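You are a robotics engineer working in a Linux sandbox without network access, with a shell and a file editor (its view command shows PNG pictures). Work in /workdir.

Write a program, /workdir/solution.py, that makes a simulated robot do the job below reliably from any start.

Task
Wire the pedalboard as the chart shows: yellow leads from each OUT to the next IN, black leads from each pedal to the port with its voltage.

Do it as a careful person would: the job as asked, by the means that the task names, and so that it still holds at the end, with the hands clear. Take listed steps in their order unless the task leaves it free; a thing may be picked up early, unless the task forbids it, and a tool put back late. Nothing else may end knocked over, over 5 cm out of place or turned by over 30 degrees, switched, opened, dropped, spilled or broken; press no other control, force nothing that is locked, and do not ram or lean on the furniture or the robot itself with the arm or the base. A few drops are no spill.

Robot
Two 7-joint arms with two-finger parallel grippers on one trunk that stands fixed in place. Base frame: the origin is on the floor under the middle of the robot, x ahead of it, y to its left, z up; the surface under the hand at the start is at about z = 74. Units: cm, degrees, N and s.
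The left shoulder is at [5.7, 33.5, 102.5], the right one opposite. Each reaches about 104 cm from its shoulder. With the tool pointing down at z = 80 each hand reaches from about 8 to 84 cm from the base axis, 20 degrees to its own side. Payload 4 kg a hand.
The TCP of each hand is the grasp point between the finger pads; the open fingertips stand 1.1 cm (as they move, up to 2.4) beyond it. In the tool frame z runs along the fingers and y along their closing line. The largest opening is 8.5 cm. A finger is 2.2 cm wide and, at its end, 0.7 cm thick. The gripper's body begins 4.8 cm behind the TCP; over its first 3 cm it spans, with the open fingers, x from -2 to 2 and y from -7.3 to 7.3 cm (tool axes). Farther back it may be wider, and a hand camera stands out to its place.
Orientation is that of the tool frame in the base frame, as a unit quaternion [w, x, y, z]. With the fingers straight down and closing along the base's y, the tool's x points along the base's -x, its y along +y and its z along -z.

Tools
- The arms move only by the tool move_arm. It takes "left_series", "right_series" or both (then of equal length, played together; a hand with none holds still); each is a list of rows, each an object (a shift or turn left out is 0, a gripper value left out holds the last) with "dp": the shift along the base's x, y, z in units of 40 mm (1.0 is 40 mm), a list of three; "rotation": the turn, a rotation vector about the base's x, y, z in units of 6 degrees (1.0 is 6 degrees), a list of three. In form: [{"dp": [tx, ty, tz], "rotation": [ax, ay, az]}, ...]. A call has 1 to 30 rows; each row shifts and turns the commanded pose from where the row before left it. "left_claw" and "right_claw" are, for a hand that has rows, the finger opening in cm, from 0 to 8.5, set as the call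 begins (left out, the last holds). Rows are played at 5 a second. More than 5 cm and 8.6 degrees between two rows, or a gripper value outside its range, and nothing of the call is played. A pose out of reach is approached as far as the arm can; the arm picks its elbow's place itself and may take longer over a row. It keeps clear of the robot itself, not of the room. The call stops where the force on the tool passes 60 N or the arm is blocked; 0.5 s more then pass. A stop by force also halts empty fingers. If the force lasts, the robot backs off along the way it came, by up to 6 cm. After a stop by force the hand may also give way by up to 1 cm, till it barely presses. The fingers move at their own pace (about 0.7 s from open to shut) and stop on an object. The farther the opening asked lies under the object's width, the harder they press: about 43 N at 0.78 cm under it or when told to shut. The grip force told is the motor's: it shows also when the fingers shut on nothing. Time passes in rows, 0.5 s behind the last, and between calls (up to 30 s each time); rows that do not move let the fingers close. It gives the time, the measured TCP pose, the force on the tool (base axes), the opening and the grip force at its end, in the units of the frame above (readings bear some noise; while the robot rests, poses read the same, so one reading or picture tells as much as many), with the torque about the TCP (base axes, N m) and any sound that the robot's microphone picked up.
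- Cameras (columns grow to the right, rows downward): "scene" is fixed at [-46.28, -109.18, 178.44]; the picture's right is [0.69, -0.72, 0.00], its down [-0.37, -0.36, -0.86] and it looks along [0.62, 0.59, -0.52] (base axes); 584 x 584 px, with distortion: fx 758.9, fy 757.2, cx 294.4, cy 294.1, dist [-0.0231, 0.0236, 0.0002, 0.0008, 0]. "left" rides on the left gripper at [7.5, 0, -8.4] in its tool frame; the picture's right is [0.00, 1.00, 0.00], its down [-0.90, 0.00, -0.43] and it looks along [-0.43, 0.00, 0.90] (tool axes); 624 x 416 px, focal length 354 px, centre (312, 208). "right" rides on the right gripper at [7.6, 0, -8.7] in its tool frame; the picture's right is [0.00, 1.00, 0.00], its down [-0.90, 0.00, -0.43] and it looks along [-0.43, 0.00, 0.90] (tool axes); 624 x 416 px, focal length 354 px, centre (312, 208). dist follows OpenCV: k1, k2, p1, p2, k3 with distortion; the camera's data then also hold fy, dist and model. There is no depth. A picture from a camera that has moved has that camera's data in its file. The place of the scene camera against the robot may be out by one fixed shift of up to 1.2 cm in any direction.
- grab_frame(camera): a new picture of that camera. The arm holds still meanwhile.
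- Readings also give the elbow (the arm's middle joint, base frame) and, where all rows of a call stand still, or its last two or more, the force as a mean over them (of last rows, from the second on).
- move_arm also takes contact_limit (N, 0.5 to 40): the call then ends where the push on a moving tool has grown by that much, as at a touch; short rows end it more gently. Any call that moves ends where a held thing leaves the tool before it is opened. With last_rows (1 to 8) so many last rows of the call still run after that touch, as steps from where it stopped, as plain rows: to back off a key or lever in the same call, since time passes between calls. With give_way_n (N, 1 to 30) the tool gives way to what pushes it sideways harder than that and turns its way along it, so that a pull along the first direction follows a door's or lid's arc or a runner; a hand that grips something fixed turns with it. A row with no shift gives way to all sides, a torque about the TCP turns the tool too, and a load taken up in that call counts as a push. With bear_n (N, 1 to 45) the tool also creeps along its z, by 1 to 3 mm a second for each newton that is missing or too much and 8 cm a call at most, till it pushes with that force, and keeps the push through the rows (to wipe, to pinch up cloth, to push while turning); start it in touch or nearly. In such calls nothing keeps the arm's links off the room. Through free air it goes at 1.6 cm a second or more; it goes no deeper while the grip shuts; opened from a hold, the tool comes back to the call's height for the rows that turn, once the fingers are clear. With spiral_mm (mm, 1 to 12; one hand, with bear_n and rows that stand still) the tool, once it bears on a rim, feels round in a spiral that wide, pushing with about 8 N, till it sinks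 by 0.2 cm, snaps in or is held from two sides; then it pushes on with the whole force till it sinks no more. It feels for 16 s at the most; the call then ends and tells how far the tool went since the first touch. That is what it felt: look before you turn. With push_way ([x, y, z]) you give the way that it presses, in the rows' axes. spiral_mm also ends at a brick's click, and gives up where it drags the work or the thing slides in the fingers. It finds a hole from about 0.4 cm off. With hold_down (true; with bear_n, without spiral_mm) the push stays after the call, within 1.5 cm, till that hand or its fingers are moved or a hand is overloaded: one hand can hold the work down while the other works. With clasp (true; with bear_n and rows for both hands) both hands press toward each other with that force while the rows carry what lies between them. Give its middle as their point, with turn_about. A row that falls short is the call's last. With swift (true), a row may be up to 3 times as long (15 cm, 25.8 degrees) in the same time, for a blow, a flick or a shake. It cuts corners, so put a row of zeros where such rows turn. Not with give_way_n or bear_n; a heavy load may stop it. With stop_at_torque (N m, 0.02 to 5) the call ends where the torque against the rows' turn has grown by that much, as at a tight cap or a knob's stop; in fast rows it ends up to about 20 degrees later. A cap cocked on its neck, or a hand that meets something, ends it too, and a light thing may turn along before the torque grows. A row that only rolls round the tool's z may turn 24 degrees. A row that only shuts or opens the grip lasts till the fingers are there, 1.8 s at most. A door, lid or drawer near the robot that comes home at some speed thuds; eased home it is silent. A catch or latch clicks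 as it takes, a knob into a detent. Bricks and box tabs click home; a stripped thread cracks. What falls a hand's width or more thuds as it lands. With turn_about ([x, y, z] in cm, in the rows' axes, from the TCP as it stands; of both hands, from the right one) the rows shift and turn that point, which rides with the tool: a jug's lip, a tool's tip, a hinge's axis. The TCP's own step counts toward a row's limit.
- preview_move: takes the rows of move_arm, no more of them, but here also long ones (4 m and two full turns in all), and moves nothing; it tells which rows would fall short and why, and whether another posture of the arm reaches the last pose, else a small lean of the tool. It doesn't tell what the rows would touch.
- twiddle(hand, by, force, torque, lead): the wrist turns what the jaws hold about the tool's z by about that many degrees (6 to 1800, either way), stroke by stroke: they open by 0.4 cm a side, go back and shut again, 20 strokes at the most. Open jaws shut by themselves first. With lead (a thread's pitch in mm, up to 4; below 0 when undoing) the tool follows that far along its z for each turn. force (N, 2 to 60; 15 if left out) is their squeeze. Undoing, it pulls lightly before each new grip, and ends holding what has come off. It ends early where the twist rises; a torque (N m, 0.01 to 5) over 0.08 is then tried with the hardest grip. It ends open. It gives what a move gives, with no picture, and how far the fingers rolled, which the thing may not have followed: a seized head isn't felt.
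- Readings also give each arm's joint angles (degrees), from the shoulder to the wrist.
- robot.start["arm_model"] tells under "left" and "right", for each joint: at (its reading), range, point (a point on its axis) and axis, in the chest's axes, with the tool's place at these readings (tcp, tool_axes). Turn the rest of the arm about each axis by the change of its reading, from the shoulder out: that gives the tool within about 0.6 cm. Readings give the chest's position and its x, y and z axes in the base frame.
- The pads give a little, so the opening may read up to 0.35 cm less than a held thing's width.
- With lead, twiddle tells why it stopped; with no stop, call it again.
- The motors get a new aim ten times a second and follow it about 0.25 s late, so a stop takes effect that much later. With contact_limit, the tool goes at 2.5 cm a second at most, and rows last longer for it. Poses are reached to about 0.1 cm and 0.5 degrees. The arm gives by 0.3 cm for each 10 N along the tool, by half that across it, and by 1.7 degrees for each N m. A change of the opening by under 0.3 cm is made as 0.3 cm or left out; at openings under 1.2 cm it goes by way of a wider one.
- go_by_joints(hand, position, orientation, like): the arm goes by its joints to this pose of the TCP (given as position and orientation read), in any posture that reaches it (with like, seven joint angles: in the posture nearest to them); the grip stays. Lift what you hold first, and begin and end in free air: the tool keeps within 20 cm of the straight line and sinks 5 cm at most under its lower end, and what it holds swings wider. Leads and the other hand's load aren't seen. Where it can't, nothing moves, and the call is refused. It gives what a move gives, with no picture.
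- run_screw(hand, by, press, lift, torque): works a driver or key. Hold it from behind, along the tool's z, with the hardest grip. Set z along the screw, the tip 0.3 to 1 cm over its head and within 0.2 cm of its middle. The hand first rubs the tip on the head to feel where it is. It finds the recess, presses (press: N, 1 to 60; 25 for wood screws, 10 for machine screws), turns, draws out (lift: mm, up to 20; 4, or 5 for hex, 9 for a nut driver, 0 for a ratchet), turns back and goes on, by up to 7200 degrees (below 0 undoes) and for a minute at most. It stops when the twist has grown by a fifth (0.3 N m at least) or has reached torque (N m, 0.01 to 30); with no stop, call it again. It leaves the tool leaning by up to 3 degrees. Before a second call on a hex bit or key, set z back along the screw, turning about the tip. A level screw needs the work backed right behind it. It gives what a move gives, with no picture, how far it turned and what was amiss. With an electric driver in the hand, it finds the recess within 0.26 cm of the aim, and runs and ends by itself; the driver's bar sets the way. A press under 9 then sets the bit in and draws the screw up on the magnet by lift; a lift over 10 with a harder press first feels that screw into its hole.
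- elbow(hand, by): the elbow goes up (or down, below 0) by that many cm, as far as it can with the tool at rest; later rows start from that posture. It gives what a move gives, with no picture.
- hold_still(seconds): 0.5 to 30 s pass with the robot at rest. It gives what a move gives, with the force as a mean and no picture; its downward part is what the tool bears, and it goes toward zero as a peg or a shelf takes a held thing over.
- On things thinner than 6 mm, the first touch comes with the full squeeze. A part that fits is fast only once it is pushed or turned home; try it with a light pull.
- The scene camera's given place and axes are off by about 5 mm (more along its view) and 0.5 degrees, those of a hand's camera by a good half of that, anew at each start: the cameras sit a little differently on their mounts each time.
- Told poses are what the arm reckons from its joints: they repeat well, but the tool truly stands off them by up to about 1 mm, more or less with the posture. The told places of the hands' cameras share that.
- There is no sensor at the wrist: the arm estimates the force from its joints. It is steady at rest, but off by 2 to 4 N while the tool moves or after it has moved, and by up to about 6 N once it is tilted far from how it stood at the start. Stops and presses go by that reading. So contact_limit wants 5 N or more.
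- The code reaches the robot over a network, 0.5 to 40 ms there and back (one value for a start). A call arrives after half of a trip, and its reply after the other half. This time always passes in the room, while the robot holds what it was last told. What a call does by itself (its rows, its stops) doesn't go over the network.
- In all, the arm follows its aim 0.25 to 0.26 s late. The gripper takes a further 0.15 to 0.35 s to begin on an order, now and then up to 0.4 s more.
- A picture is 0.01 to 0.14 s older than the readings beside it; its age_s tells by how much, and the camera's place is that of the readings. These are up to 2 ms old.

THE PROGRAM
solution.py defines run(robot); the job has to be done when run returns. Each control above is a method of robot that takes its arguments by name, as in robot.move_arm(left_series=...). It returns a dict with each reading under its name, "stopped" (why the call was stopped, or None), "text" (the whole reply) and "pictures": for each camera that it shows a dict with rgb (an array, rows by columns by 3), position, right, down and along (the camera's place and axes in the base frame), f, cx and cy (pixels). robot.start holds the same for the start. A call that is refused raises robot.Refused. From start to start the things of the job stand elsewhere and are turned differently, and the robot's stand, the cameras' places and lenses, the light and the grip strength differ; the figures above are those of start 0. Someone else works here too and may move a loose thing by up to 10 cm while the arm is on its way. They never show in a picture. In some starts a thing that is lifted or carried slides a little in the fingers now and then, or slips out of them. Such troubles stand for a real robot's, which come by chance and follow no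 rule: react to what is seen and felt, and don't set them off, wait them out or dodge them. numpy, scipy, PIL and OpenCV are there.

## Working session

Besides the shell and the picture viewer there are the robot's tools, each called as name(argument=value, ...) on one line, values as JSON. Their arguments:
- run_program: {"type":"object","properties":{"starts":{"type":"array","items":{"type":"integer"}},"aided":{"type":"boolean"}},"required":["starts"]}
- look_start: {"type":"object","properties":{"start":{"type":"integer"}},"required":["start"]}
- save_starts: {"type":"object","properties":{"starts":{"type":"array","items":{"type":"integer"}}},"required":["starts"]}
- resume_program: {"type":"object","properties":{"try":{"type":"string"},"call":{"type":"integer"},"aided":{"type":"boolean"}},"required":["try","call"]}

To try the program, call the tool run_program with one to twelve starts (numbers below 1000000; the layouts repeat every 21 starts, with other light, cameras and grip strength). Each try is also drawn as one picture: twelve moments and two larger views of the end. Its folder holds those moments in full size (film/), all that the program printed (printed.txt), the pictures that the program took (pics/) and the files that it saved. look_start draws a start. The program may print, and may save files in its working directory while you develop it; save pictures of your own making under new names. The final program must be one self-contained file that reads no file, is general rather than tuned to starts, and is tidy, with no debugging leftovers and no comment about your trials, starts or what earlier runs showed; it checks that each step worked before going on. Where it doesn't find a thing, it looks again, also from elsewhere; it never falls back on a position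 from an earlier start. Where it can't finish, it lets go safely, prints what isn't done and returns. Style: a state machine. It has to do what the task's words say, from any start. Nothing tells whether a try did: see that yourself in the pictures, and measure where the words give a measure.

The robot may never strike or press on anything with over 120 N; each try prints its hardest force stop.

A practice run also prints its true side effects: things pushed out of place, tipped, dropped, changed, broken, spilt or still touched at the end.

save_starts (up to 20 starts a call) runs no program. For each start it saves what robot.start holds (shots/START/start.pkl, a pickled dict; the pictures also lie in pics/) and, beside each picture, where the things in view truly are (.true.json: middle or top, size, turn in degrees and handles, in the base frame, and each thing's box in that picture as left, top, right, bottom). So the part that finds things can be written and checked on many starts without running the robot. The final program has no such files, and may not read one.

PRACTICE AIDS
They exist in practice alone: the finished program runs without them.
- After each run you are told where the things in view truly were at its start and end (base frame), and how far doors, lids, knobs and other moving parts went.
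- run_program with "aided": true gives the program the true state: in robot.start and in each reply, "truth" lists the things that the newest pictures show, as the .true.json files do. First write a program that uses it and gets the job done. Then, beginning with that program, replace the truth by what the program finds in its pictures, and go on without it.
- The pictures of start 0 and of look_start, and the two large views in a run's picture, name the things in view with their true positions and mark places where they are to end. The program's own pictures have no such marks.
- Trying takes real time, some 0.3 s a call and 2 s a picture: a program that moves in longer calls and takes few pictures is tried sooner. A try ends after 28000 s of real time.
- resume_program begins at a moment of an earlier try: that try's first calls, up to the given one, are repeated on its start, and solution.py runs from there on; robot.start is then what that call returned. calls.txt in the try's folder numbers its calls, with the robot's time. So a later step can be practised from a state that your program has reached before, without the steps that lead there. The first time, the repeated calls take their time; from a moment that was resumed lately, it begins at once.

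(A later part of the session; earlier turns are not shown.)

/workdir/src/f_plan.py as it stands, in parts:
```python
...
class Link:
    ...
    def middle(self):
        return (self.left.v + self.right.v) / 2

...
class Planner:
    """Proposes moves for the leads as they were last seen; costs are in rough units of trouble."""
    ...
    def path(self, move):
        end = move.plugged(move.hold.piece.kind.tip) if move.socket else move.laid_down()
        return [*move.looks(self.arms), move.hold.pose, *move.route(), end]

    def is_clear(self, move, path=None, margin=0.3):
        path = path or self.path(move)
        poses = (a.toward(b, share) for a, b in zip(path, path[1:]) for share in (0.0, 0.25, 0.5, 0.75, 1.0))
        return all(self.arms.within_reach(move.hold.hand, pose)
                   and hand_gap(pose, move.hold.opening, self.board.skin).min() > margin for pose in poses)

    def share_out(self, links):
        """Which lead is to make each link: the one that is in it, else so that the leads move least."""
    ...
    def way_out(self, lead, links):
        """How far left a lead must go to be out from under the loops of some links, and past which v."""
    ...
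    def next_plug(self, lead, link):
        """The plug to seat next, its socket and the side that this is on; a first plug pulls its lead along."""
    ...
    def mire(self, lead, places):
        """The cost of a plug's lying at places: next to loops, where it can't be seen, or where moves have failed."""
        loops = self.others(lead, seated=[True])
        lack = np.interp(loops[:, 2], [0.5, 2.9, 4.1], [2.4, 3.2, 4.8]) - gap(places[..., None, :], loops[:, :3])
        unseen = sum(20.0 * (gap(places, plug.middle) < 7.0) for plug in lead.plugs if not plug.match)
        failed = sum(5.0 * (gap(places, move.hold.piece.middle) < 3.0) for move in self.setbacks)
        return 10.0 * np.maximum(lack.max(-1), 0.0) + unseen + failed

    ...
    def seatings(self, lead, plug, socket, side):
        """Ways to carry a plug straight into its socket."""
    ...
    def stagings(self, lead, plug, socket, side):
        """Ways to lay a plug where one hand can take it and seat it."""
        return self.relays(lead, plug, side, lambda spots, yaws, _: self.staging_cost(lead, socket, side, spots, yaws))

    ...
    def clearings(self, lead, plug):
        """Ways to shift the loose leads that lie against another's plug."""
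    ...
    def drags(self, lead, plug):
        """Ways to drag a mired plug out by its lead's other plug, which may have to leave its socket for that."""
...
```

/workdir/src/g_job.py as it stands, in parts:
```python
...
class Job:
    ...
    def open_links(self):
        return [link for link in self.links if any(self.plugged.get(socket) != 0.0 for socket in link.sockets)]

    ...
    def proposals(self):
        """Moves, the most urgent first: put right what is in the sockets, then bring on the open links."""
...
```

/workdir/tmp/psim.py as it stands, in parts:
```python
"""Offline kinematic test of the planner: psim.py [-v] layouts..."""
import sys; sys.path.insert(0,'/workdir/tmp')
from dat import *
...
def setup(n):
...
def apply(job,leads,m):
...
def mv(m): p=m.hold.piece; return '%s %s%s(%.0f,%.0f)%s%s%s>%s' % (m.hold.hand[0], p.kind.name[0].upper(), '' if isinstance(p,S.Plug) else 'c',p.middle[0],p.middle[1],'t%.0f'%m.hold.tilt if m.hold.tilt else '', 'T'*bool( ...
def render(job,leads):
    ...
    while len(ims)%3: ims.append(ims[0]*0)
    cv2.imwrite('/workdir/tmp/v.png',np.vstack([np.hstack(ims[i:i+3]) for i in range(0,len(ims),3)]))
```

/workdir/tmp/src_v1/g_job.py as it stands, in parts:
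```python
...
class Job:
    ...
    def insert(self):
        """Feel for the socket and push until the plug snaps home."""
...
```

```bash
cd /workdir; cat > tmp/pdbg.py <<'E'
"""pdbg.py layout step: options of the first open link"""
import sys; sys.path.insert(0,'/workdir/tmp')
from psim import *
n,k=int(sys.argv[1]),int(sys.argv[2]); job,leads=setup(n)
for i in range(k+1):
    job.planner=S.Planner(job.arms,job.board,leads,job.made,job.setbacks); job.tried.append(job.open_links[0])
    if i==k: break
    m=next(job.proposals()); job.made.append(m); apply(job,leads,m)
P=job.planner; links=job.open_links; sh=P.share_out(links)
for l in links: print(l, [S.np.round(p.middle[:2],1) for p in sh[l].plugs], P.way_out(sh[l],links[:links.index(l)]))
link=links[0]; lead=sh[link]; plug,socket,side=P.next_plug(lead,link); print(plug.middle,socket,side,'mire',P.mire(lead,plug.middle))
for name,o in (('seat',P.seatings(lead,plug,socket,side)),('stage',P.stagings(lead,plug,socket,side)),('clear',P.clearings(lead,plug)),('drag',P.drags(lead,plug))):
    o=sorted(o,key=lambda x:x[0]); print(name,len(o),[('%.1f'%c,mv(m),P.is_clear(m)) for c,m in o[:4]])
print([mv(m) for m in S.itertools.islice(job.proposals(),6)])
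cv2.imwrite('/workdir/tmp/v.png',cv2.resize(render(job,leads),None,fx=2,fy=2))
E
python3 tmp/pdbg.py 9 12; python3 tmp/pdbg.py 9 14;  python3 tmp/pdbg.py 9 7; python3 tmp/pdbg.py 14 9; python3 tmp/psim.py 9
```

```text
black lead between blue 12V and grey 12V [array([ -2.7, -15.3]), array([-10.5, -51.7])] (0.0, None)
yellow lead between green OUT and brown IN [array([-16.5, -57.9]), array([-13.8, -24.4])] (0.0, None)
[ -2.69 -15.25   0.55] blue 12V 1.0 mire 33.403363204445014
seat 64 [('inf', 'l B(-3,-15)t12>blu12V', False), ('inf', 'l B(-3,-15)t12>blu12V', False), ('inf', 'l B(-3,-15)t12>blu12V', False), ('inf', 'l B(-3,-15)t12>blu12V', False)]
stage 0 []
clear 0 []
drag 88 [('14.3', 'r B(-11,-52)>(-12,-55)', True), ('15.0', 'r B(-11,-52)t12>(-12,-55)', True), ('15.0', 'r B(-11,-52)t-12>(-12,-55)', True), ('15.2', 'r B(-11,-52)T>(-12,-55)', True)]
['r B(-11,-52)>(-12,-55)', 'r B(-11,-52)t12>(-12,-55)', 'r B(-11,-52)t-12>(-12,-55)', 'r B(-11,-52)T>(-12,-55)', 'r B(-11,-52)t24>(-12,-55)', 'r B(-11,-52)t-24>(-12,-55)']
black lead between blue 12V and grey 12V [array([-12. , -54.9]), array([ -3.3, -18. ])] (0.0, None)
yellow lead between green OUT and brown IN [array([ -1.6, -16.9]), array([-13.8, -40.8])] (0.0, None)
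[ -3.31 -18.01   0.55] blue 12V 1.0 mire 36.6421863242826
seat 64 [('inf', 'l B(-3,-18)t12>blu12V', False), ('inf', 'l B(-3,-18)t12>blu12V', False), ('inf', 'l B(-3,-18)t12>blu12V', False), ('inf', 'l B(-3,-18)t12>blu12V', False)]
stage 0 []
clear 0 []
drag 90 [('14.3', 'r B(-12,-55)>(-16,-58)', True), ('15.0', 'r B(-12,-55)t12>(-16,-58)', True), ('15.0', 'r B(-12,-55)t-12>(-16,-58)', True), ('15.0', 'r B(-12,-55)T>(-16,-58)', True)]
['r B(-12,-55)>(-16,-58)', 'r B(-12,-55)t12>(-16,-58)', 'r B(-12,-55)t-12>(-16,-58)', 'r B(-12,-55)T>(-16,-58)', 'r B(-12,-55)t24>(-16,-58)', 'r B(-12,-55)t-24>(-16,-58)']
black lead between red 9V and grey 9V [array([-1.6, 25.8]), array([-11.9,  -2.6])] (0.0, None)
black lead between blue 12V and grey 12V [array([ -2.7, -15.3]), array([-10.5, -51.7])] (0.0, None)
black lead between grey 18V and green 18V [array([ -7.5, -53.4]), array([ -6.8, -15.5])] (0.0, None)
yellow lead between green OUT and brown IN [array([-16.5, -57.9]), array([-13.8, -24.4])] (0.0, None)
[-11.88  -2.59   0.55] grey 9V -1.0 mire 16.48570784764007
seat 8 [('40.0', 'l B(-12,-3)t12>gre9V', True), ('41.5', 'l B(-12,-3)t20>gre9V', True), ('41.5', 'r B(-12,-3)t20>gre9V', False), ('42.0', 'l B(-12,-3)t6>gre9V', True)]
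stage 91 [('51.6', 'l Bc(-12,6)t-44T>(-8,5)', True), ('54.6', 'l B(-12,-3)>(-16,-4)', True), ('54.6', 'r B(-12,-3)>(-16,-4)', True), ('55.3', 'l B(-12,-3)t12>(-16,-4)', True)]
clear 0 []
drag 4 [('30.4', 'l B(-2,26)t12>(-16,46)', True), ('31.9', 'l B(-2,26)t20>(-16,46)', True), ('32.4', 'l B(-2,26)t6>(-16,46)', True), ('36.4', 'l B(-2,26)t28>(-16,46)', True)]
['l B(-2,26)t12>(-16,46)', 'l B(-2,26)t20>(-16,46)', 'l B(-2,26)t6>(-16,46)', 'l B(-2,26)t28>(-16,46)', 'l B(-12,-3)t12>gre9V', 'l B(-12,-3)t20>gre9V']
black lead between red 9V and grey 9V [array([-1.6, 25.8]), array([-12.7,  -2.6])] (0.0, None)
black lead between blue 12V and grey 12V [array([-10.5, -53.4]), array([ -3.7, -16.1])] (0.0, None)
black lead between grey 18V and green 18V [array([-15. , -53.4]), array([ -6.9, -16.4])] (0.0, None)
yellow lead between green OUT and brown IN [array([-13.5, -57.9]), array([-12.8, -24.3])] (0.0, None)
[-12.67  -2.55   0.55] grey 9V -1.0 mire 8.624646881821487
seat 8 [('40.0', 'l B(-13,-3)t12>gre9V', True), ('40.0', 'r B(-13,-3)t12>gre9V', True), ('41.5', 'l B(-13,-3)t20>gre9V', True), ('41.5', 'r B(-13,-3)t20>gre9V', True)]
stage 96 [('26.1', 'l Bc(-13,6)>(-8,5)', True), ('26.1', 'r Bc(-13,6)>(-8,5)', True), ('26.3', 'l Bc(-13,6)t24>(-8,5)', True), ('26.3', 'l Bc(-13,6)t12>(-8,5)', True)]
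clear 0 []
drag 4 [('30.4', 'l B(-2,26)t12>(-15,44)', True), ('31.9', 'l B(-2,26)t20>(-15,44)', True), ('32.4', 'l B(-2,26)t6>(-15,44)', True), ('36.4', 'l B(-2,26)t28>(-15,44)', True)]
['l Bc(-13,6)>(-8,5)', 'r Bc(-13,6)>(-8,5)', 'l Bc(-13,6)t24>(-8,5)', 'l Bc(-13,6)t12>(-8,5)', 'l Bc(-13,6)T>(-8,5)', 'r Bc(-13,6)T>(-8,5)']
9 19 open 0 cable 1 
```

View /workdir/tmp/v.png

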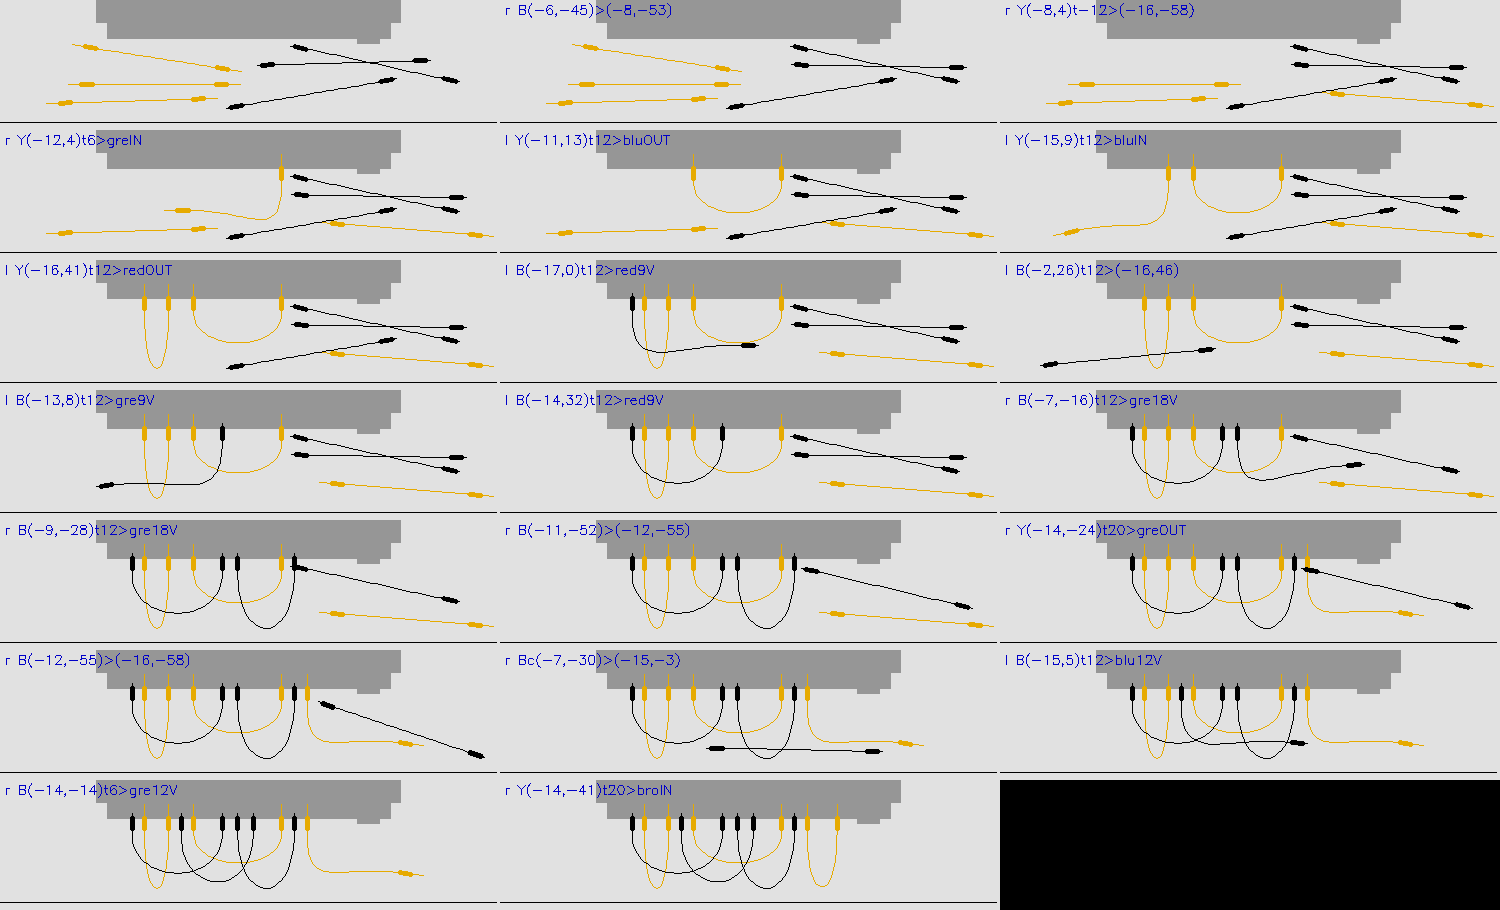

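```bash
cd /workdir; cat tmp/br.py | head -30; python3 tmp/br.py 018_start30 018_start41 018_start21 | cut -c1-220; sed -n 1,80p src/d_board.py
```

```text
import sys,re
# one line per move: number, hand, kind, place, hold, goal, remarks
for run in sys.argv[1:]:
    print('==',run); out=[]
    for l in open(f'/workdir/runs/{run}/log.txt'):
        m=re.match(r'MOVE (\d+) (\w)\w+ (\w)\w+ (.*?)\((\S+) (\S+) \S+ y(\S+) p\S+ m(\S+)\) tilt(\S+) turn(\S+) roll(\S+) -> (.*?) ?(\(.*)?$',l)
        if m:
            n,h,k,ty,u,v,y,mt,t,tu,ro,goal,st=m.groups()
            out.append('%s %s%s%s(%.0f,%.0f,y%s)%s%s%s>%s'%(n,h,k.upper(),{'Plug':'','Piece':'c'}.get(ty,'@'),float(u),float(v),y,'t'+t if float(t) else '','T'*(abs(float(tu))>1),'R'*(abs(float(ro))>1),goal.replace(' ','') if goal!='lay' else st[st.rfind('('):].replace(' ',',')))
        elif out:
            if 'SETBACK' in l: out[-1]+=' !'+l.split()[0]
            elif 'ok=False' in l: out[-1]+=' ?'
            elif 'heard' in l and 'pop' in l: out[-1]+=' POP'
            elif 'heard' in l and 'thud' in l: out[-1]+=' THUD'
            elif 'STOP' in l and 'contact_limit' not in l and 'bear_n' not in l: out[-1]+=' STOP'
            elif 'spiral' in l or ("'bear_n': 9" in l): out[-1]+=' spi'
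            elif 'bear_n' in l: out[-1]+=' rock'
            elif l.startswith(('Trace','TIME','NOTE')): out[-1]+=' '+l.strip()[:60]
    print(' | '.join(out))
== 018_start30
1 rB(-6,-43,y-89)>(-7,-52,y-91) | 2 rY(-8,5,y-99)t-12>(-16,-56,y-94) | 3 rY(-12,4,y-86)t6>greenIN | 4 lYc(-14,3,y104)>(-11,5,y104) | 5 lY(-16,44,y92)>(-7,55,y78) | 6 lY(-14,15,y82)t12>blueOUT | 7 lY(-14,23,y-104)t12>blue
== 018_start41
1 rB(-10,-45,y-93)>(-13,-55,y-97) | 2 rB(-0,-50,y-86)>(-9,-55,y-99) | 3 rY(-5,3,y-87)R>(-7,-58,y-90) | 4 rY(-13,6,y-93)t12>greenIN | 5 lY(-17,40,y91)>(-16,53,y90) | 6 lY(-15,13,y87)t12>blueOUT | 7 lY(-17,20,y-92)t12>blue
== 018_start21
1 rB(-7,-41,y-87)t-34>(-14,-54,y-96) | 2 rB(-5,-37,y-111)t-24>(-9,-54,y-96) ? | 3 rY(-18,6,y-94)>(-16,-59,y-90) ? | 4 lY(-8,8,y-93)t28>greenIN rock | 5 lY(-2,44,y87)>(-9,51,y99) ? | 6 lY(-15,12,y84)t12>blueOUT !CARRY | 7

# ---------------------------------------------------------------- the board and the chart

PEDALS, SUPPLY, AMP = ("red", "blue", "green"), "grey", "brown"
FRONT_COLOURS = {"red": (1.0, 0.31, 0.22), "blue": (0.45, 0.65, 1.0), "green": (0.53, 1.0, 0.51),
                 "grey": (1.0, 0.93, 0.84), "brown": (1.0, 0.61, 0.35)}
BOARD_H, SOCKET_H = 2.2, 4.1


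def box_feet(picture):
    """Points where a coloured box stands on the black board."""
    value = picture.rgb.max(-1)
    coloured = np.any(list(colour_masks(picture.rgb).values()), axis=0)
    solid = cv2.erode(coloured.astype(np.uint8), np.ones((2, 5), np.uint8)) > 0
    feet = solid[7:] & coloured[5:-2] & ~coloured[4:-3] & (value[1:-6] < 0.5 * value[7:])
    rows, columns = np.nonzero(feet)
    points = picture.ground(np.stack([columns, rows + 4.5], -1), BOARD_H)
    return points[picture.shows(points) & (gap(points, picture.eye) < 90)]


def rough_board(pictures):
    """The board's frame (in the pictures' frame) from the line of the boxes' fronts, or None."""
    points = np.vstack([box_feet(picture) for picture in pictures])
    if len(points) < 60:
        return None
    lines = []
    for yaw in np.arange(-85.0, 85.0):
        counts, edges = np.histogram(points @ heading(yaw), np.arange(-50.0, 200.0, 0.5))
        counts = np.convolve(counts, [1, 2, 2, 2, 1], "same")
        lines.append((counts.max(), yaw, edges[counts.argmax()] + 0.25))
    _, yaw, distance = max(lines)
    points = points[np.abs(points @ heading(yaw) - distance) < 1.5]
    along = points @ heading(yaw + 90.0)
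    first, last = np.percentile(along, [2, 98])
    if len(points) < 60 or last - first < 35:
        return None
    slope, distance = np.polyfit(along, points @ heading(yaw), 1)
    middle = (first + last) / 2
    return Frame((distance + slope * middle) * heading(yaw) + middle * heading(yaw + 90.0),
                 yaw - math.degrees(math.atan(slope)))


# The printed labels, one character for 0.125 cm.
VOLTAGES = ("9V", "12V", "18V")
LABEL_NAMES = ("IN", "OUT") + VOLTAGES
LABEL_PRINT = """\
                      |                      |                      |                      |                      |
      .. .+   +.      |  .++.  ..   ......++ |      +++ .+.  .+.    |   .+.   ++. ..   ..  |   .+.  .+++ ++   ++  |
      ++ +#+  #.      | +#++#+ .#   #++++#++.|     +#+#+.#+  +#     |  .##.  #++#..#.  ++  |  +##. .#++#..#.  ++  |
      ++ ++#. #.      | #+  .#..#   ++  +#   |     ++ .#.++  ++     |  ..#.  .  ++ #. .#.  |  ..#. .#. +. +. .#.  |
      ++ ++++ #.      |.#.   ++.#   #+  +#   |     ++.+#..#..#.     |    #.    .#. ++ .#   |    #.  ++++  ++ ++   |
      ++ ++.#.#.      |.#.   ++.#   #+  .#   |     .##+#. +.++      |    #.   +#.  .#.++   |    #+  ++++. .#.+.   |
      ++ ++ ++#.      | ++  .#..#. .#.  .#   |      . +#  ++++      |    #.  .#.    +++.   |    ++ .#. ++  +++.   |
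      ++ #+ .##.      | .#++#+  +#+#+.  +#   |     +#+#+  .##.      |  ..#+..#+...  +#+    |  .+#++.#++#+  +#+    |
      ++ +.  .+.      |  .++.    .+..   ..   |      +++    +.       |  +++++.+++++  .+.    |  +++++ .++.   .+.    |
                      |                      |                      |                      |                      |"""
FACE_CELL = 0.0625
LABELS = [cv2.resize(np.array([[" .+#".index(mark) for mark in line.split("|")[index]]
                               for line in LABEL_PRINT.splitlines()], np.float32),
                     None, fx=2, fy=2, interpolation=cv2.INTER_CUBIC) for index in range(len(LABEL_NAMES))]
LABEL_RISE = 1.45               # from a socket up to the middle of its label


@dataclass
class Sighting:
    """A socket in one picture."""
    picture: Picture
    pixel: np.ndarray
    v: float
    box: str
    label_match: np.ndarray

    @property
    def key(self):
        """What tells this socket from the others; a pedal has one power socket, whatever its voltage."""
        label = LABEL_NAMES[self.label_match.argmax()]
        return self.box, "power" if label in VOLTAGES and self.box != SUPPLY else label


@dataclass(frozen=True)
```

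```bash
cd /workdir; python3 tmp/br.py 018_start30 018_start41 018_start21 018_start27 018_start22 018_start36 018_start23; grep -n "class Board" -A62 src/d_board.py
```

```text
== 018_start30
1 rB(-6,-43,y-89)>(-7,-52,y-91) | 2 rY(-8,5,y-99)t-12>(-16,-56,y-94) | 3 rY(-12,4,y-86)t6>greenIN | 4 lYc(-14,3,y104)>(-11,5,y104) | 5 lY(-16,44,y92)>(-7,55,y78) | 6 lY(-14,15,y82)t12>blueOUT | 7 lY(-14,23,y-104)t12>blueIN | 8 lY(-14,43,y81)t12>redOUT rock | 9 lB(-17,2,y100)t12>red9V spi | 10 rY(-17,-31,y-92)>(-12,-56,y-89) | 11 lBc(-11,12,y-101)>(-13,15,y-101) | 12 lBc(-13,10,y-84)>(-8,9,y-84) | 13 lBc(-13,12,y-88)>(-8,14,y-88) | 14 lBc(-12,9,y-93)t-34T>(-15,11,y-93) | 15 lB(-14,1,y-74)t20>grey9V spi | 16 rBc(-8,-34,y84)>(-15,-30,y84) !LOOK | 17 rBc(-8,-38,y88)>(-14,-35,y88) !CARRY | 18 rB(-7,-52,y-97)>(-7,-58,y-92) | 19 rB(-4,-14,y69)R>(-9,2,y86) | 20 rBc(-8,-10,y75)t24>(-14,-10,y75) | 21 lBc(-12,-8,y64)t12>(-11,-5,y64) !LOOK | 22 rBc(-14,-13,y73)>(-15,-16,y73) | 23 rBc(-11,-8,y57)t12>(-15,-3,y57) | 24 lBc(-14,-2,y38)>(-16,5,y38) | 25 lBc(-14,5,y20)>(-11,6,y73) | 26 lB(-3,9,y7)t12>blue12V !GRASP | 27 lB(-3,9,y6)t20>blue12V spi | 28 rB(-18,-14,y-109)t12>grey12V spi | 29 rY(-11,-49,y-92)>(-10,-53,y-88) | 30 rB(-8,-21,y93)t12>grey18V spi | 31 rYc(-12,-31,y82)>(-15,-31,y82) | 32 rB(-9,-28,y-77)t12>green18V spi rock rock rock !WITHDRAW | 33 rB(-9,-29,y-78)t20>green18V spi | 34 rY(-14,-20,y76)t20>greenOUT | 35 rY(-18,-39,y-95)t20>brownIN
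== 018_start41
1 rB(-10,-45,y-93)>(-13,-55,y-97) | 2 rB(-0,-50,y-86)>(-9,-55,y-99) | 3 rY(-5,3,y-87)R>(-7,-58,y-90) | 4 rY(-13,6,y-93)t12>greenIN | 5 lY(-17,40,y91)>(-16,53,y90) | 6 lY(-15,13,y87)t12>blueOUT | 7 lY(-17,20,y-92)t12>blueIN rock | 8 lY(-19,39,y101)t12>redOUT | 9 lB(-15,-6,y90)>(-16,0,y92) | 10 lB(-16,0,y90)t12>red9V | 11 rB(-15,-4,y-88)t12>grey9V spi | 12 rB(-9,-19,y84)t20>blue12V spi rock rock rock !SEAT !UNHOOK | 13 lBc(-10,13,y44)>(-10,4,y79) | 14 lBc(-14,0,y43)t12>(-15,7,y43) | 15 lBc(-10,13,y25)t24>(-9,9,y71) | 16 lBc(-10,13,y57)>(-15,23,y90) | 17 rB(-17,-9,y-88)t12>grey12V | 18 lB(-13,24,y46)t12>blue12V !LOOK | 19 lB(-13,24,y46)t20>blue12V !LOOK | 20 lB(-14,24,y50)t6>blue12V !LOOK | 21 lB(-13,24,y49)t12>blue12V !LOOK | 22 lBc(-15,16,y101)>(-10,17,y91) | 23 lB(-18,21,y57)t20>blue12V spi | 24 rBc(-5,-35,y80)t-34T>(-13,-34,y80) | 25 rB(-4,-20,y48)t28>grey18V spi rock rock rock !SEAT ? | 26 rB@(-2,-1,y0)t12>grey18V ? | 27 rY(-11,-48,y-82)>(-7,-58,y-85) | 28 rYc(-10,-35,y103)>(-7,-28,y90) | 29 rY(-7,-52,y-89)>(-12,-58,y-97) | 30 rB(-12,-31,y-95)t12>green18V | 31 rY(-8,-26,y82)t20>greenOUT | 32 rY(-17,-41,y-93)t20>brownIN
== 018_start21
1 rB(-7,-41,y-87)t-34>(-14,-54,y-96) | 2 rB(-5,-37,y-111)t-24>(-9,-54,y-96) ? | 3 rY(-18,6,y-94)>(-16,-59,y-90) ? | 4 lY(-8,8,y-93)t28>greenIN rock | 5 lY(-2,44,y87)>(-9,51,y99) ? | 6 lY(-15,12,y84)t12>blueOUT !CARRY | 7 lY(-17,12,y92)t20>blueOUT !CARRY | 8 lYc(-16,7,y89)>(-13,10,y98) ? | 9 rY(-13,13,y83)t20>blueOUT | 10 lY(-4,19,y-82)R>(-8,18,y-87) ? | 11 lY(-7,18,y-85)t12>blueIN rock rock rock !SEAT !UNHOOK ? | 12 lY@(-2,16,y0)t12>blueIN ? | 13 lY(-15,40,y84)t12>redOUT ? | 14 rB(-9,-54,y-101)>(-12,-60,y-102) | 15 rB(-9,-17,y83)>(-14,-2,y90) | 16 lBc(-14,-8,y82)>(-13,4,y90) | 17 lB(-14,11,y97)t20>red9V spi rock rock rock !SEAT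 !UNHOOK | 18 lB(-3,26,y15)t12>red9V spi | 19 lB(-14,-4,y-82)t12>grey9V spi rock rock rock !SEAT !UNHOOK | 20 lB(-3,2,y-42)t20>grey9V spi | 21 rBc(-4,-42,y113)T>(-11,-40,y113) | 22 rB(-5,-18,y57)t28>blue12V spi rock rock rock !SEAT !UNHOOK | 23 lB(-4,14,y34)t12>blue12V !GRASP !UNHOOK | 24 lB(-4,14,y33)t20>blue12V spi rock rock rock !SEAT | 25 lBc(-10,11,y72)t-12>(-9,5,y86) | 26 lBc(-14,1,y41)>(-16,-2,y41) | 27 lBc(-15,4,y45)>(-9,0,y88) | 28 lBc(-14,-1,y35)t12>(-15,3,y35) | 29 lBc(-15,3,y47)>(-16,10,y47) | 30 rB(-13,-44,y-85)>(-10,-57,y-86) | 31 rB(-14,-12,y-65)t12>grey12V | 32 lBc(-10,14,y34)t24>(-10,19,y91) | 33 lBc(-15,7,y102)>(-14,13,y102) | 34 lB(-11,14,y-80)t6>blue12V !GRASP | 35 lB(-11,14,y-78)t-24>(-10,25,y91) | 36 lB(-9,24,y32)t20>blue12V !LOOK | 37 lB(-9,24,y33)t12>blue12V !GRASP ? TIME LIMIT
== 018_start27
1 lB(-7,-44,y-91)t-44T>(-13,-46,y-101) | 2 lY(-11,10,y-91)t-44T>(-10,-48,y-90) !LOOK | 3 lYc(-11,18,y-91)t24>(-10,-39,y-90) | 4 lYc(-3,40,y-95)>(-8,38,y-95) | 5 lYc(-5,19,y-73)t12>(-7,17,y-90) | 6 lY(-9,11,y-95)t12>greenIN !CARRY | 7 lY(-9,7,y-91)t20>greenIN rock | 8 lY(-15,48,y89)>(-16,60,y91) | 9 lY(-14,20,y82)t20>blueOUT | 10 lY(-16,27,y-91)t20>blueIN | 11 lY(-19,46,y102)>(-16,50,y105) | 12 lY(-17,47,y94)t12>redOUT | 13 lB(-15,5,y84)t12>red9V spi rock rock rock !SEAT !UNHOOK | 14 lB@(-2,32,y0)t12>red9V rock rock rock !SEAT !UNHOOK | 15 lB@(-2,32,y0)t12>(-9,51,y85) | 16 lBc(-11,-8,y-90)t12>(-15,-24,y-92) | 17 lB(-13,14,y-98)t20>grey9V spi | 18 lB(-11,41,y70)t6>red9V spi | 19 lBc(-14,-1,y96)T>(-15,3,y90) | 20 lB(-15,8,y89)t20>blue12V spi rock rock rock !SEAT !UNHOOK | 21 lBc(-10,19,y24)t12>(-11,13,y79) | 22 lBc(-17,3,y60)>(-14,3,y60) | 23 lB(-11,20,y119)t-24T>(-16,21,y93) | 24 lB(-17,21,y99)t12>blue12V | 25 lB(-15,-8,y-88)t12>grey12V spi rock !SEAT | 26 lB@(-2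,3,y0)t12>grey12V rock rock rock !SEAT !UNHOOK | 27 lB(-6,-10,y79)t12>grey18V | 28 lY(-11,-14,y82)TR>(-16,-15,y99) !GRASP !UNHOOK | 29 lYc(-12,-29,y72)>(-15,-26,y72) | 30 lYc(-15,-38,y-73)t24>(-15,-41,y-92) | 31 lB(-10,-24,y-81)t12>green18V spi !SEAT | 32 lB(-4,-11,y-16)t20>green18V | 33 lYc(-13,-20,y94)T>(-11,-16,y82) | 34 lYc(-12,-18,y80)T>(-14,-20,y94) | 35 lY(-15,-13,y96)T>(-16,-10,y96) | 36 lY(-17,-10,y99)T>(-12,-10,y88) | 37 lY(-12,-10,y89)t20>greenOUT TIME LIMIT
== 018_start22
1 rB(-16,-50,y-111)>(-16,-54,y-105) | 2 rB(-16,-42,y-88)>(-13,-58,y-93) | 3 rY(-4,-4,y-97)R>(-7,-58,y-92) | 4 rY(-9,6,y-82)t12>greenIN | 5 lY(-4,39,y73)>(-9,51,y95) | 6 lY(-17,12,y91)t12>blueOUT | 7 lY(-6,19,y-88)t12>blueIN | 8 lY(-15,40,y85)t12>redOUT | 9 lB(-14,-4,y94)>(-16,26,y95) | 10 lB(-16,26,y95)t12>red9V spi | 11 lB(-13,-4,y-83)R>(-16,-3,y-104) | 12 rB(-16,-3,y-91)t12>grey9V spi | 13 rB(-6,-18,y76)t20>blue12V spi | 14 rY(-9,-44,y-86)R>(-7,-58,y-84) | 15 rB(-13,-18,y-101)R>(-7,-18,y-84) | 16 rB(-7,-18,y-73)t12>grey12V spi rock rock rock !SEAT | 17 rB@(-2,-5,y0)t12>grey12V | 18 rB(-11,-13,y78)t12>grey18V spi | 19 rYc(-10,-36,y84)>(-7,-36,y84) | 20 rB(-12,-31,y-86)t12>green18V spi | 21 rY(-7,-25,y94)>(-10,-25,y95) | 22 rY(-10,-25,y97)t20>greenOUT rock | 23 rY(-16,-41,y-90)t20>brownIN rock
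== 018_start36
1 rB(-7,-35,y-96)t-12>(-16,-53,y-104) | 2 rY(-6,3,y-94)t12>(-7,-58,y-92) | 3 rY(-11,7,y-81)t12>greenIN rock | 4 rB(-11,-41,y-85)R>(-10,-56,y-87) | 5 lY(-4,39,y90)>(-15,53,y105) | 6 rY(-17,13,y94)t12>blueOUT | 7 lY(-6,22,y-77)t12>blueIN | 8 lY(-19,40,y98)t12>redOUT | 9 rB(-14,-15,y93)t20>red9V | 10 rB(-14,-3,y-85)t12>grey9V | 11 rB(-7,-17,y56)t12>blue12V | 12 rB(-17,-15,y-94)t12>grey12V | 13 rB(-12,-20,y93)t12>grey18V | 14 rB(-14,-30,y-88)t12>green18V | 15 rY(-5,-25,y84)R>(-9,-25,y92) | 16 rY(-9,-25,y94)t20>greenOUT | 17 rY(-16,-41,y-88)t20>brownIN
== 018_start23
1 rB(-13,-49,y-101)>(-16,-57,y-104) | 2 rB(-1,-44,y-71)t-12>(-7,-53,y-90) | 3 rY(-3,-2,y-89)R>(-12,-57,y-93) | 4 rY(-8,3,y-89)t6>greenIN | 5 lY(-12,15,y81)t12>blueOUT !CARRY | 6 lY(-16,38,y93)>(-16,54,y92) | 7 lY(-14,14,y83)t20>blueOUT | 8 lY(-16,21,y-92)t12>blueIN rock | 9 lY(-20,40,y102)t12>redOUT | 10 lB(-16,-6,y89)t6>red9V | 11 lB(-16,-3,y-89)t12>grey9V | 12 rB(-8,-17,y95)t28>blue12V !LOOK | 13 rB(-8,-17,y95)t20>blue12V spi rock rock rock !SEAT | 14 lB@(-2,14,y0)t12>blue12V rock rock rock !SEAT !UNHOOK | 15 lB(-3,14,y19)t20>blue12V spi | 16 rB(-14,-50,y-102)t-12>(-16,-47,y-103) | 17 rBc(-11,-19,y68)t-34>(-14,-18,y85) | 18 rB(-9,-17,y-74)t12>grey12V | 19 rB(-12,-10,y69)t12>grey18V spi rock rock rock !SEAT !UNHOOK | 20 rB@(-2,0,y0)t12>grey18V !GRASP | 21 rB@(-2,0,y0)t12>grey18V !GRASP | 22 rB@(-2,0,y0)t12>(-16,16,y95) !GRASP | 23 rB@(-2,0,y0)t12>(-16,16,y95) !GRASP | 24 rB@(-2,0,y0)t12>(-16,16,y95) !GRASP | 25 rB@(-2,0,y0)t12>(-16,16,y95) !GRASP | 26 rB@(-2,0,y0)t12>(-16,16,y95) !GRASP | 27 rB@(-2,0,y0)t12>(-16,16,y95) !GRASP | 28 rB@(-2,0,y0)t12>(-16,16,y95) !GRASP | 29 rB@(-2,0,y0)t12>(-16,16,y95) !GRASP | 30 rB@(-2,0,y0)t12>(-16,16,y95) !GRASP | 31 rB@(-2,0,y0)t12>(-16,16,y95) !GRASP | 32 rB@(-2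,0,y0)t12>(-16,16,y95) !GRASP | 33 rB@(-2,0,y0)t12>(-16,16,y95) !GRASP | 34 rB@(-2,0,y0)t12>(-16,16,y95) !GRASP | 35 rB@(-2,0,y0)t12>(-16,16,y95) !GRASP | 36 rB@(-2,0,y0)t12>(-16,16,y95) !GRASP | 37 rB@(-2,0,y0)t12>(-16,16,y95) !GRASP TIME LIMIT
207:class Board:
208-    """The boxes' shapes around the sockets that were found, and the table's edges."""
209-
210-    def __init__(self, sockets):
211-        self.sockets = sockets
212-        middles = {box: np.mean([socket.v for socket in sockets.values() if socket.box == box]) for box in FRONT_COLOURS}
213-        self.middle = middles[SUPPLY]
214-        amp = middles[AMP]
215-        boxes = [((0, middles[pedal] - 4.6, BOARD_H), (11, middles[pedal] + 4.6, 6.5)) for pedal in PEDALS]
216-        boxes += [((5, middles[pedal] - 4.0, 6.5), (11, middles[pedal] + 4.0, 8.6)) for pedal in PEDALS]
217-        boxes += [((0, self.middle - 6.5, BOARD_H), (11, self.middle + 6.5, 6.5)),
218-                  ((0, amp - 11.6, BOARD_H), (11, amp + 3.0, 14.6)), ((-1.7, amp - 10.3, 3.5), (0, amp - 4.9, 5.7))]
219-        right, left = min(low[1] for low, _ in boxes) - 1.4, max(high[1] for _, high in boxes) + 1.4
220-        boxes += [((-0.4, right, 0.4), (13, left, BOARD_H)), ((3.5, right - 2.6, 0), (9, left + 2.6, 0.8))]
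221-        self.boxes = np.array(boxes, float)
222-        self.skin = np.vstack([box_skin(low, high) for low, high in self.boxes])
223-        self.front = self.right = self.left = None
224-        self.edges_known = False
225-
226-    def clearance(self, points):
227-        """How far points are from the nearest box."""
228-        points = np.asarray(points)[..., None, :]
229-        outside = np.maximum(np.maximum(self.boxes[:, 0] - points, points - self.boxes[:, 1]), 0.0)
230-        return np.linalg.norm(outside, axis=-1).min(-1)
231-
232-    def margin(self, points):
233-        """How far points are inside the table's edges."""
234-        u, v = points[..., 0], points[..., 1]
235-        return np.minimum(u - self.front, np.minimum(v - self.right, self.left - v))
236-
237-    def find_edges(self, pictures):
238-        """Measure how far the table goes on; False if the pictures show too little of it."""
239-        self.front = -10.0 - table_reach(pictures, (-10.0, self.middle - 45.0), -INWARD, 90.0 * LEFTWARD)
240-        self.left, self.right = (
241-            self.middle + side * (30.0 + table_reach(pictures, (-2.0, self.middle + side * 30.0), side * LEFTWARD,
242-                                                     (self.front + 3.0) * INWARD)) for side in (1.0, -1.0))
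243-        self.edges_known = self.front < -14.0 and self.left - self.right > 90.0
244-        return self.edges_known
245-
246-
247-def box_skin(low, high):
248-    """Points about 1 cm apart on a box's front, top and sides."""
249-    points = np.stack(np.meshgrid(*(np.linspace(a, b, int(b - a) + 2) for a, b in zip(low, high))), -1).reshape(-1, 3)
250-    return points[(points[:, :2] == low[:2]).any(1) | (points[:, 1:] == high[1:]).any(1)]
251-
252-
253-def table_reach(pictures, corner, outward, across):
254-    """How far outward from a line on the table its colour ends, or the view of it."""
255-    points = grid(np.append(corner, 0.0), 0.2 * outward, across / 100, 250, 100)
256-    steps, shown = np.zeros((2, 247, 100), bool)
257-    for picture in pictures:
258-        colour, inside = np.log(picture.sample(picture.rgb, points) + 5.0), picture.shows(points)
259-        inside = inside[3:] & inside[:-3]
260-        steps |= inside & (np.abs(colour[3:] - colour[:-3]).max(-1) > 0.15)
261-        shown |= inside
262-    ends = (steps.sum(1) > 0.8 * shown.sum(1)) | (shown.mean(1) < 0.3)
263-    return 0.2 * (np.argmax(np.append(ends, True)) + 2)
```

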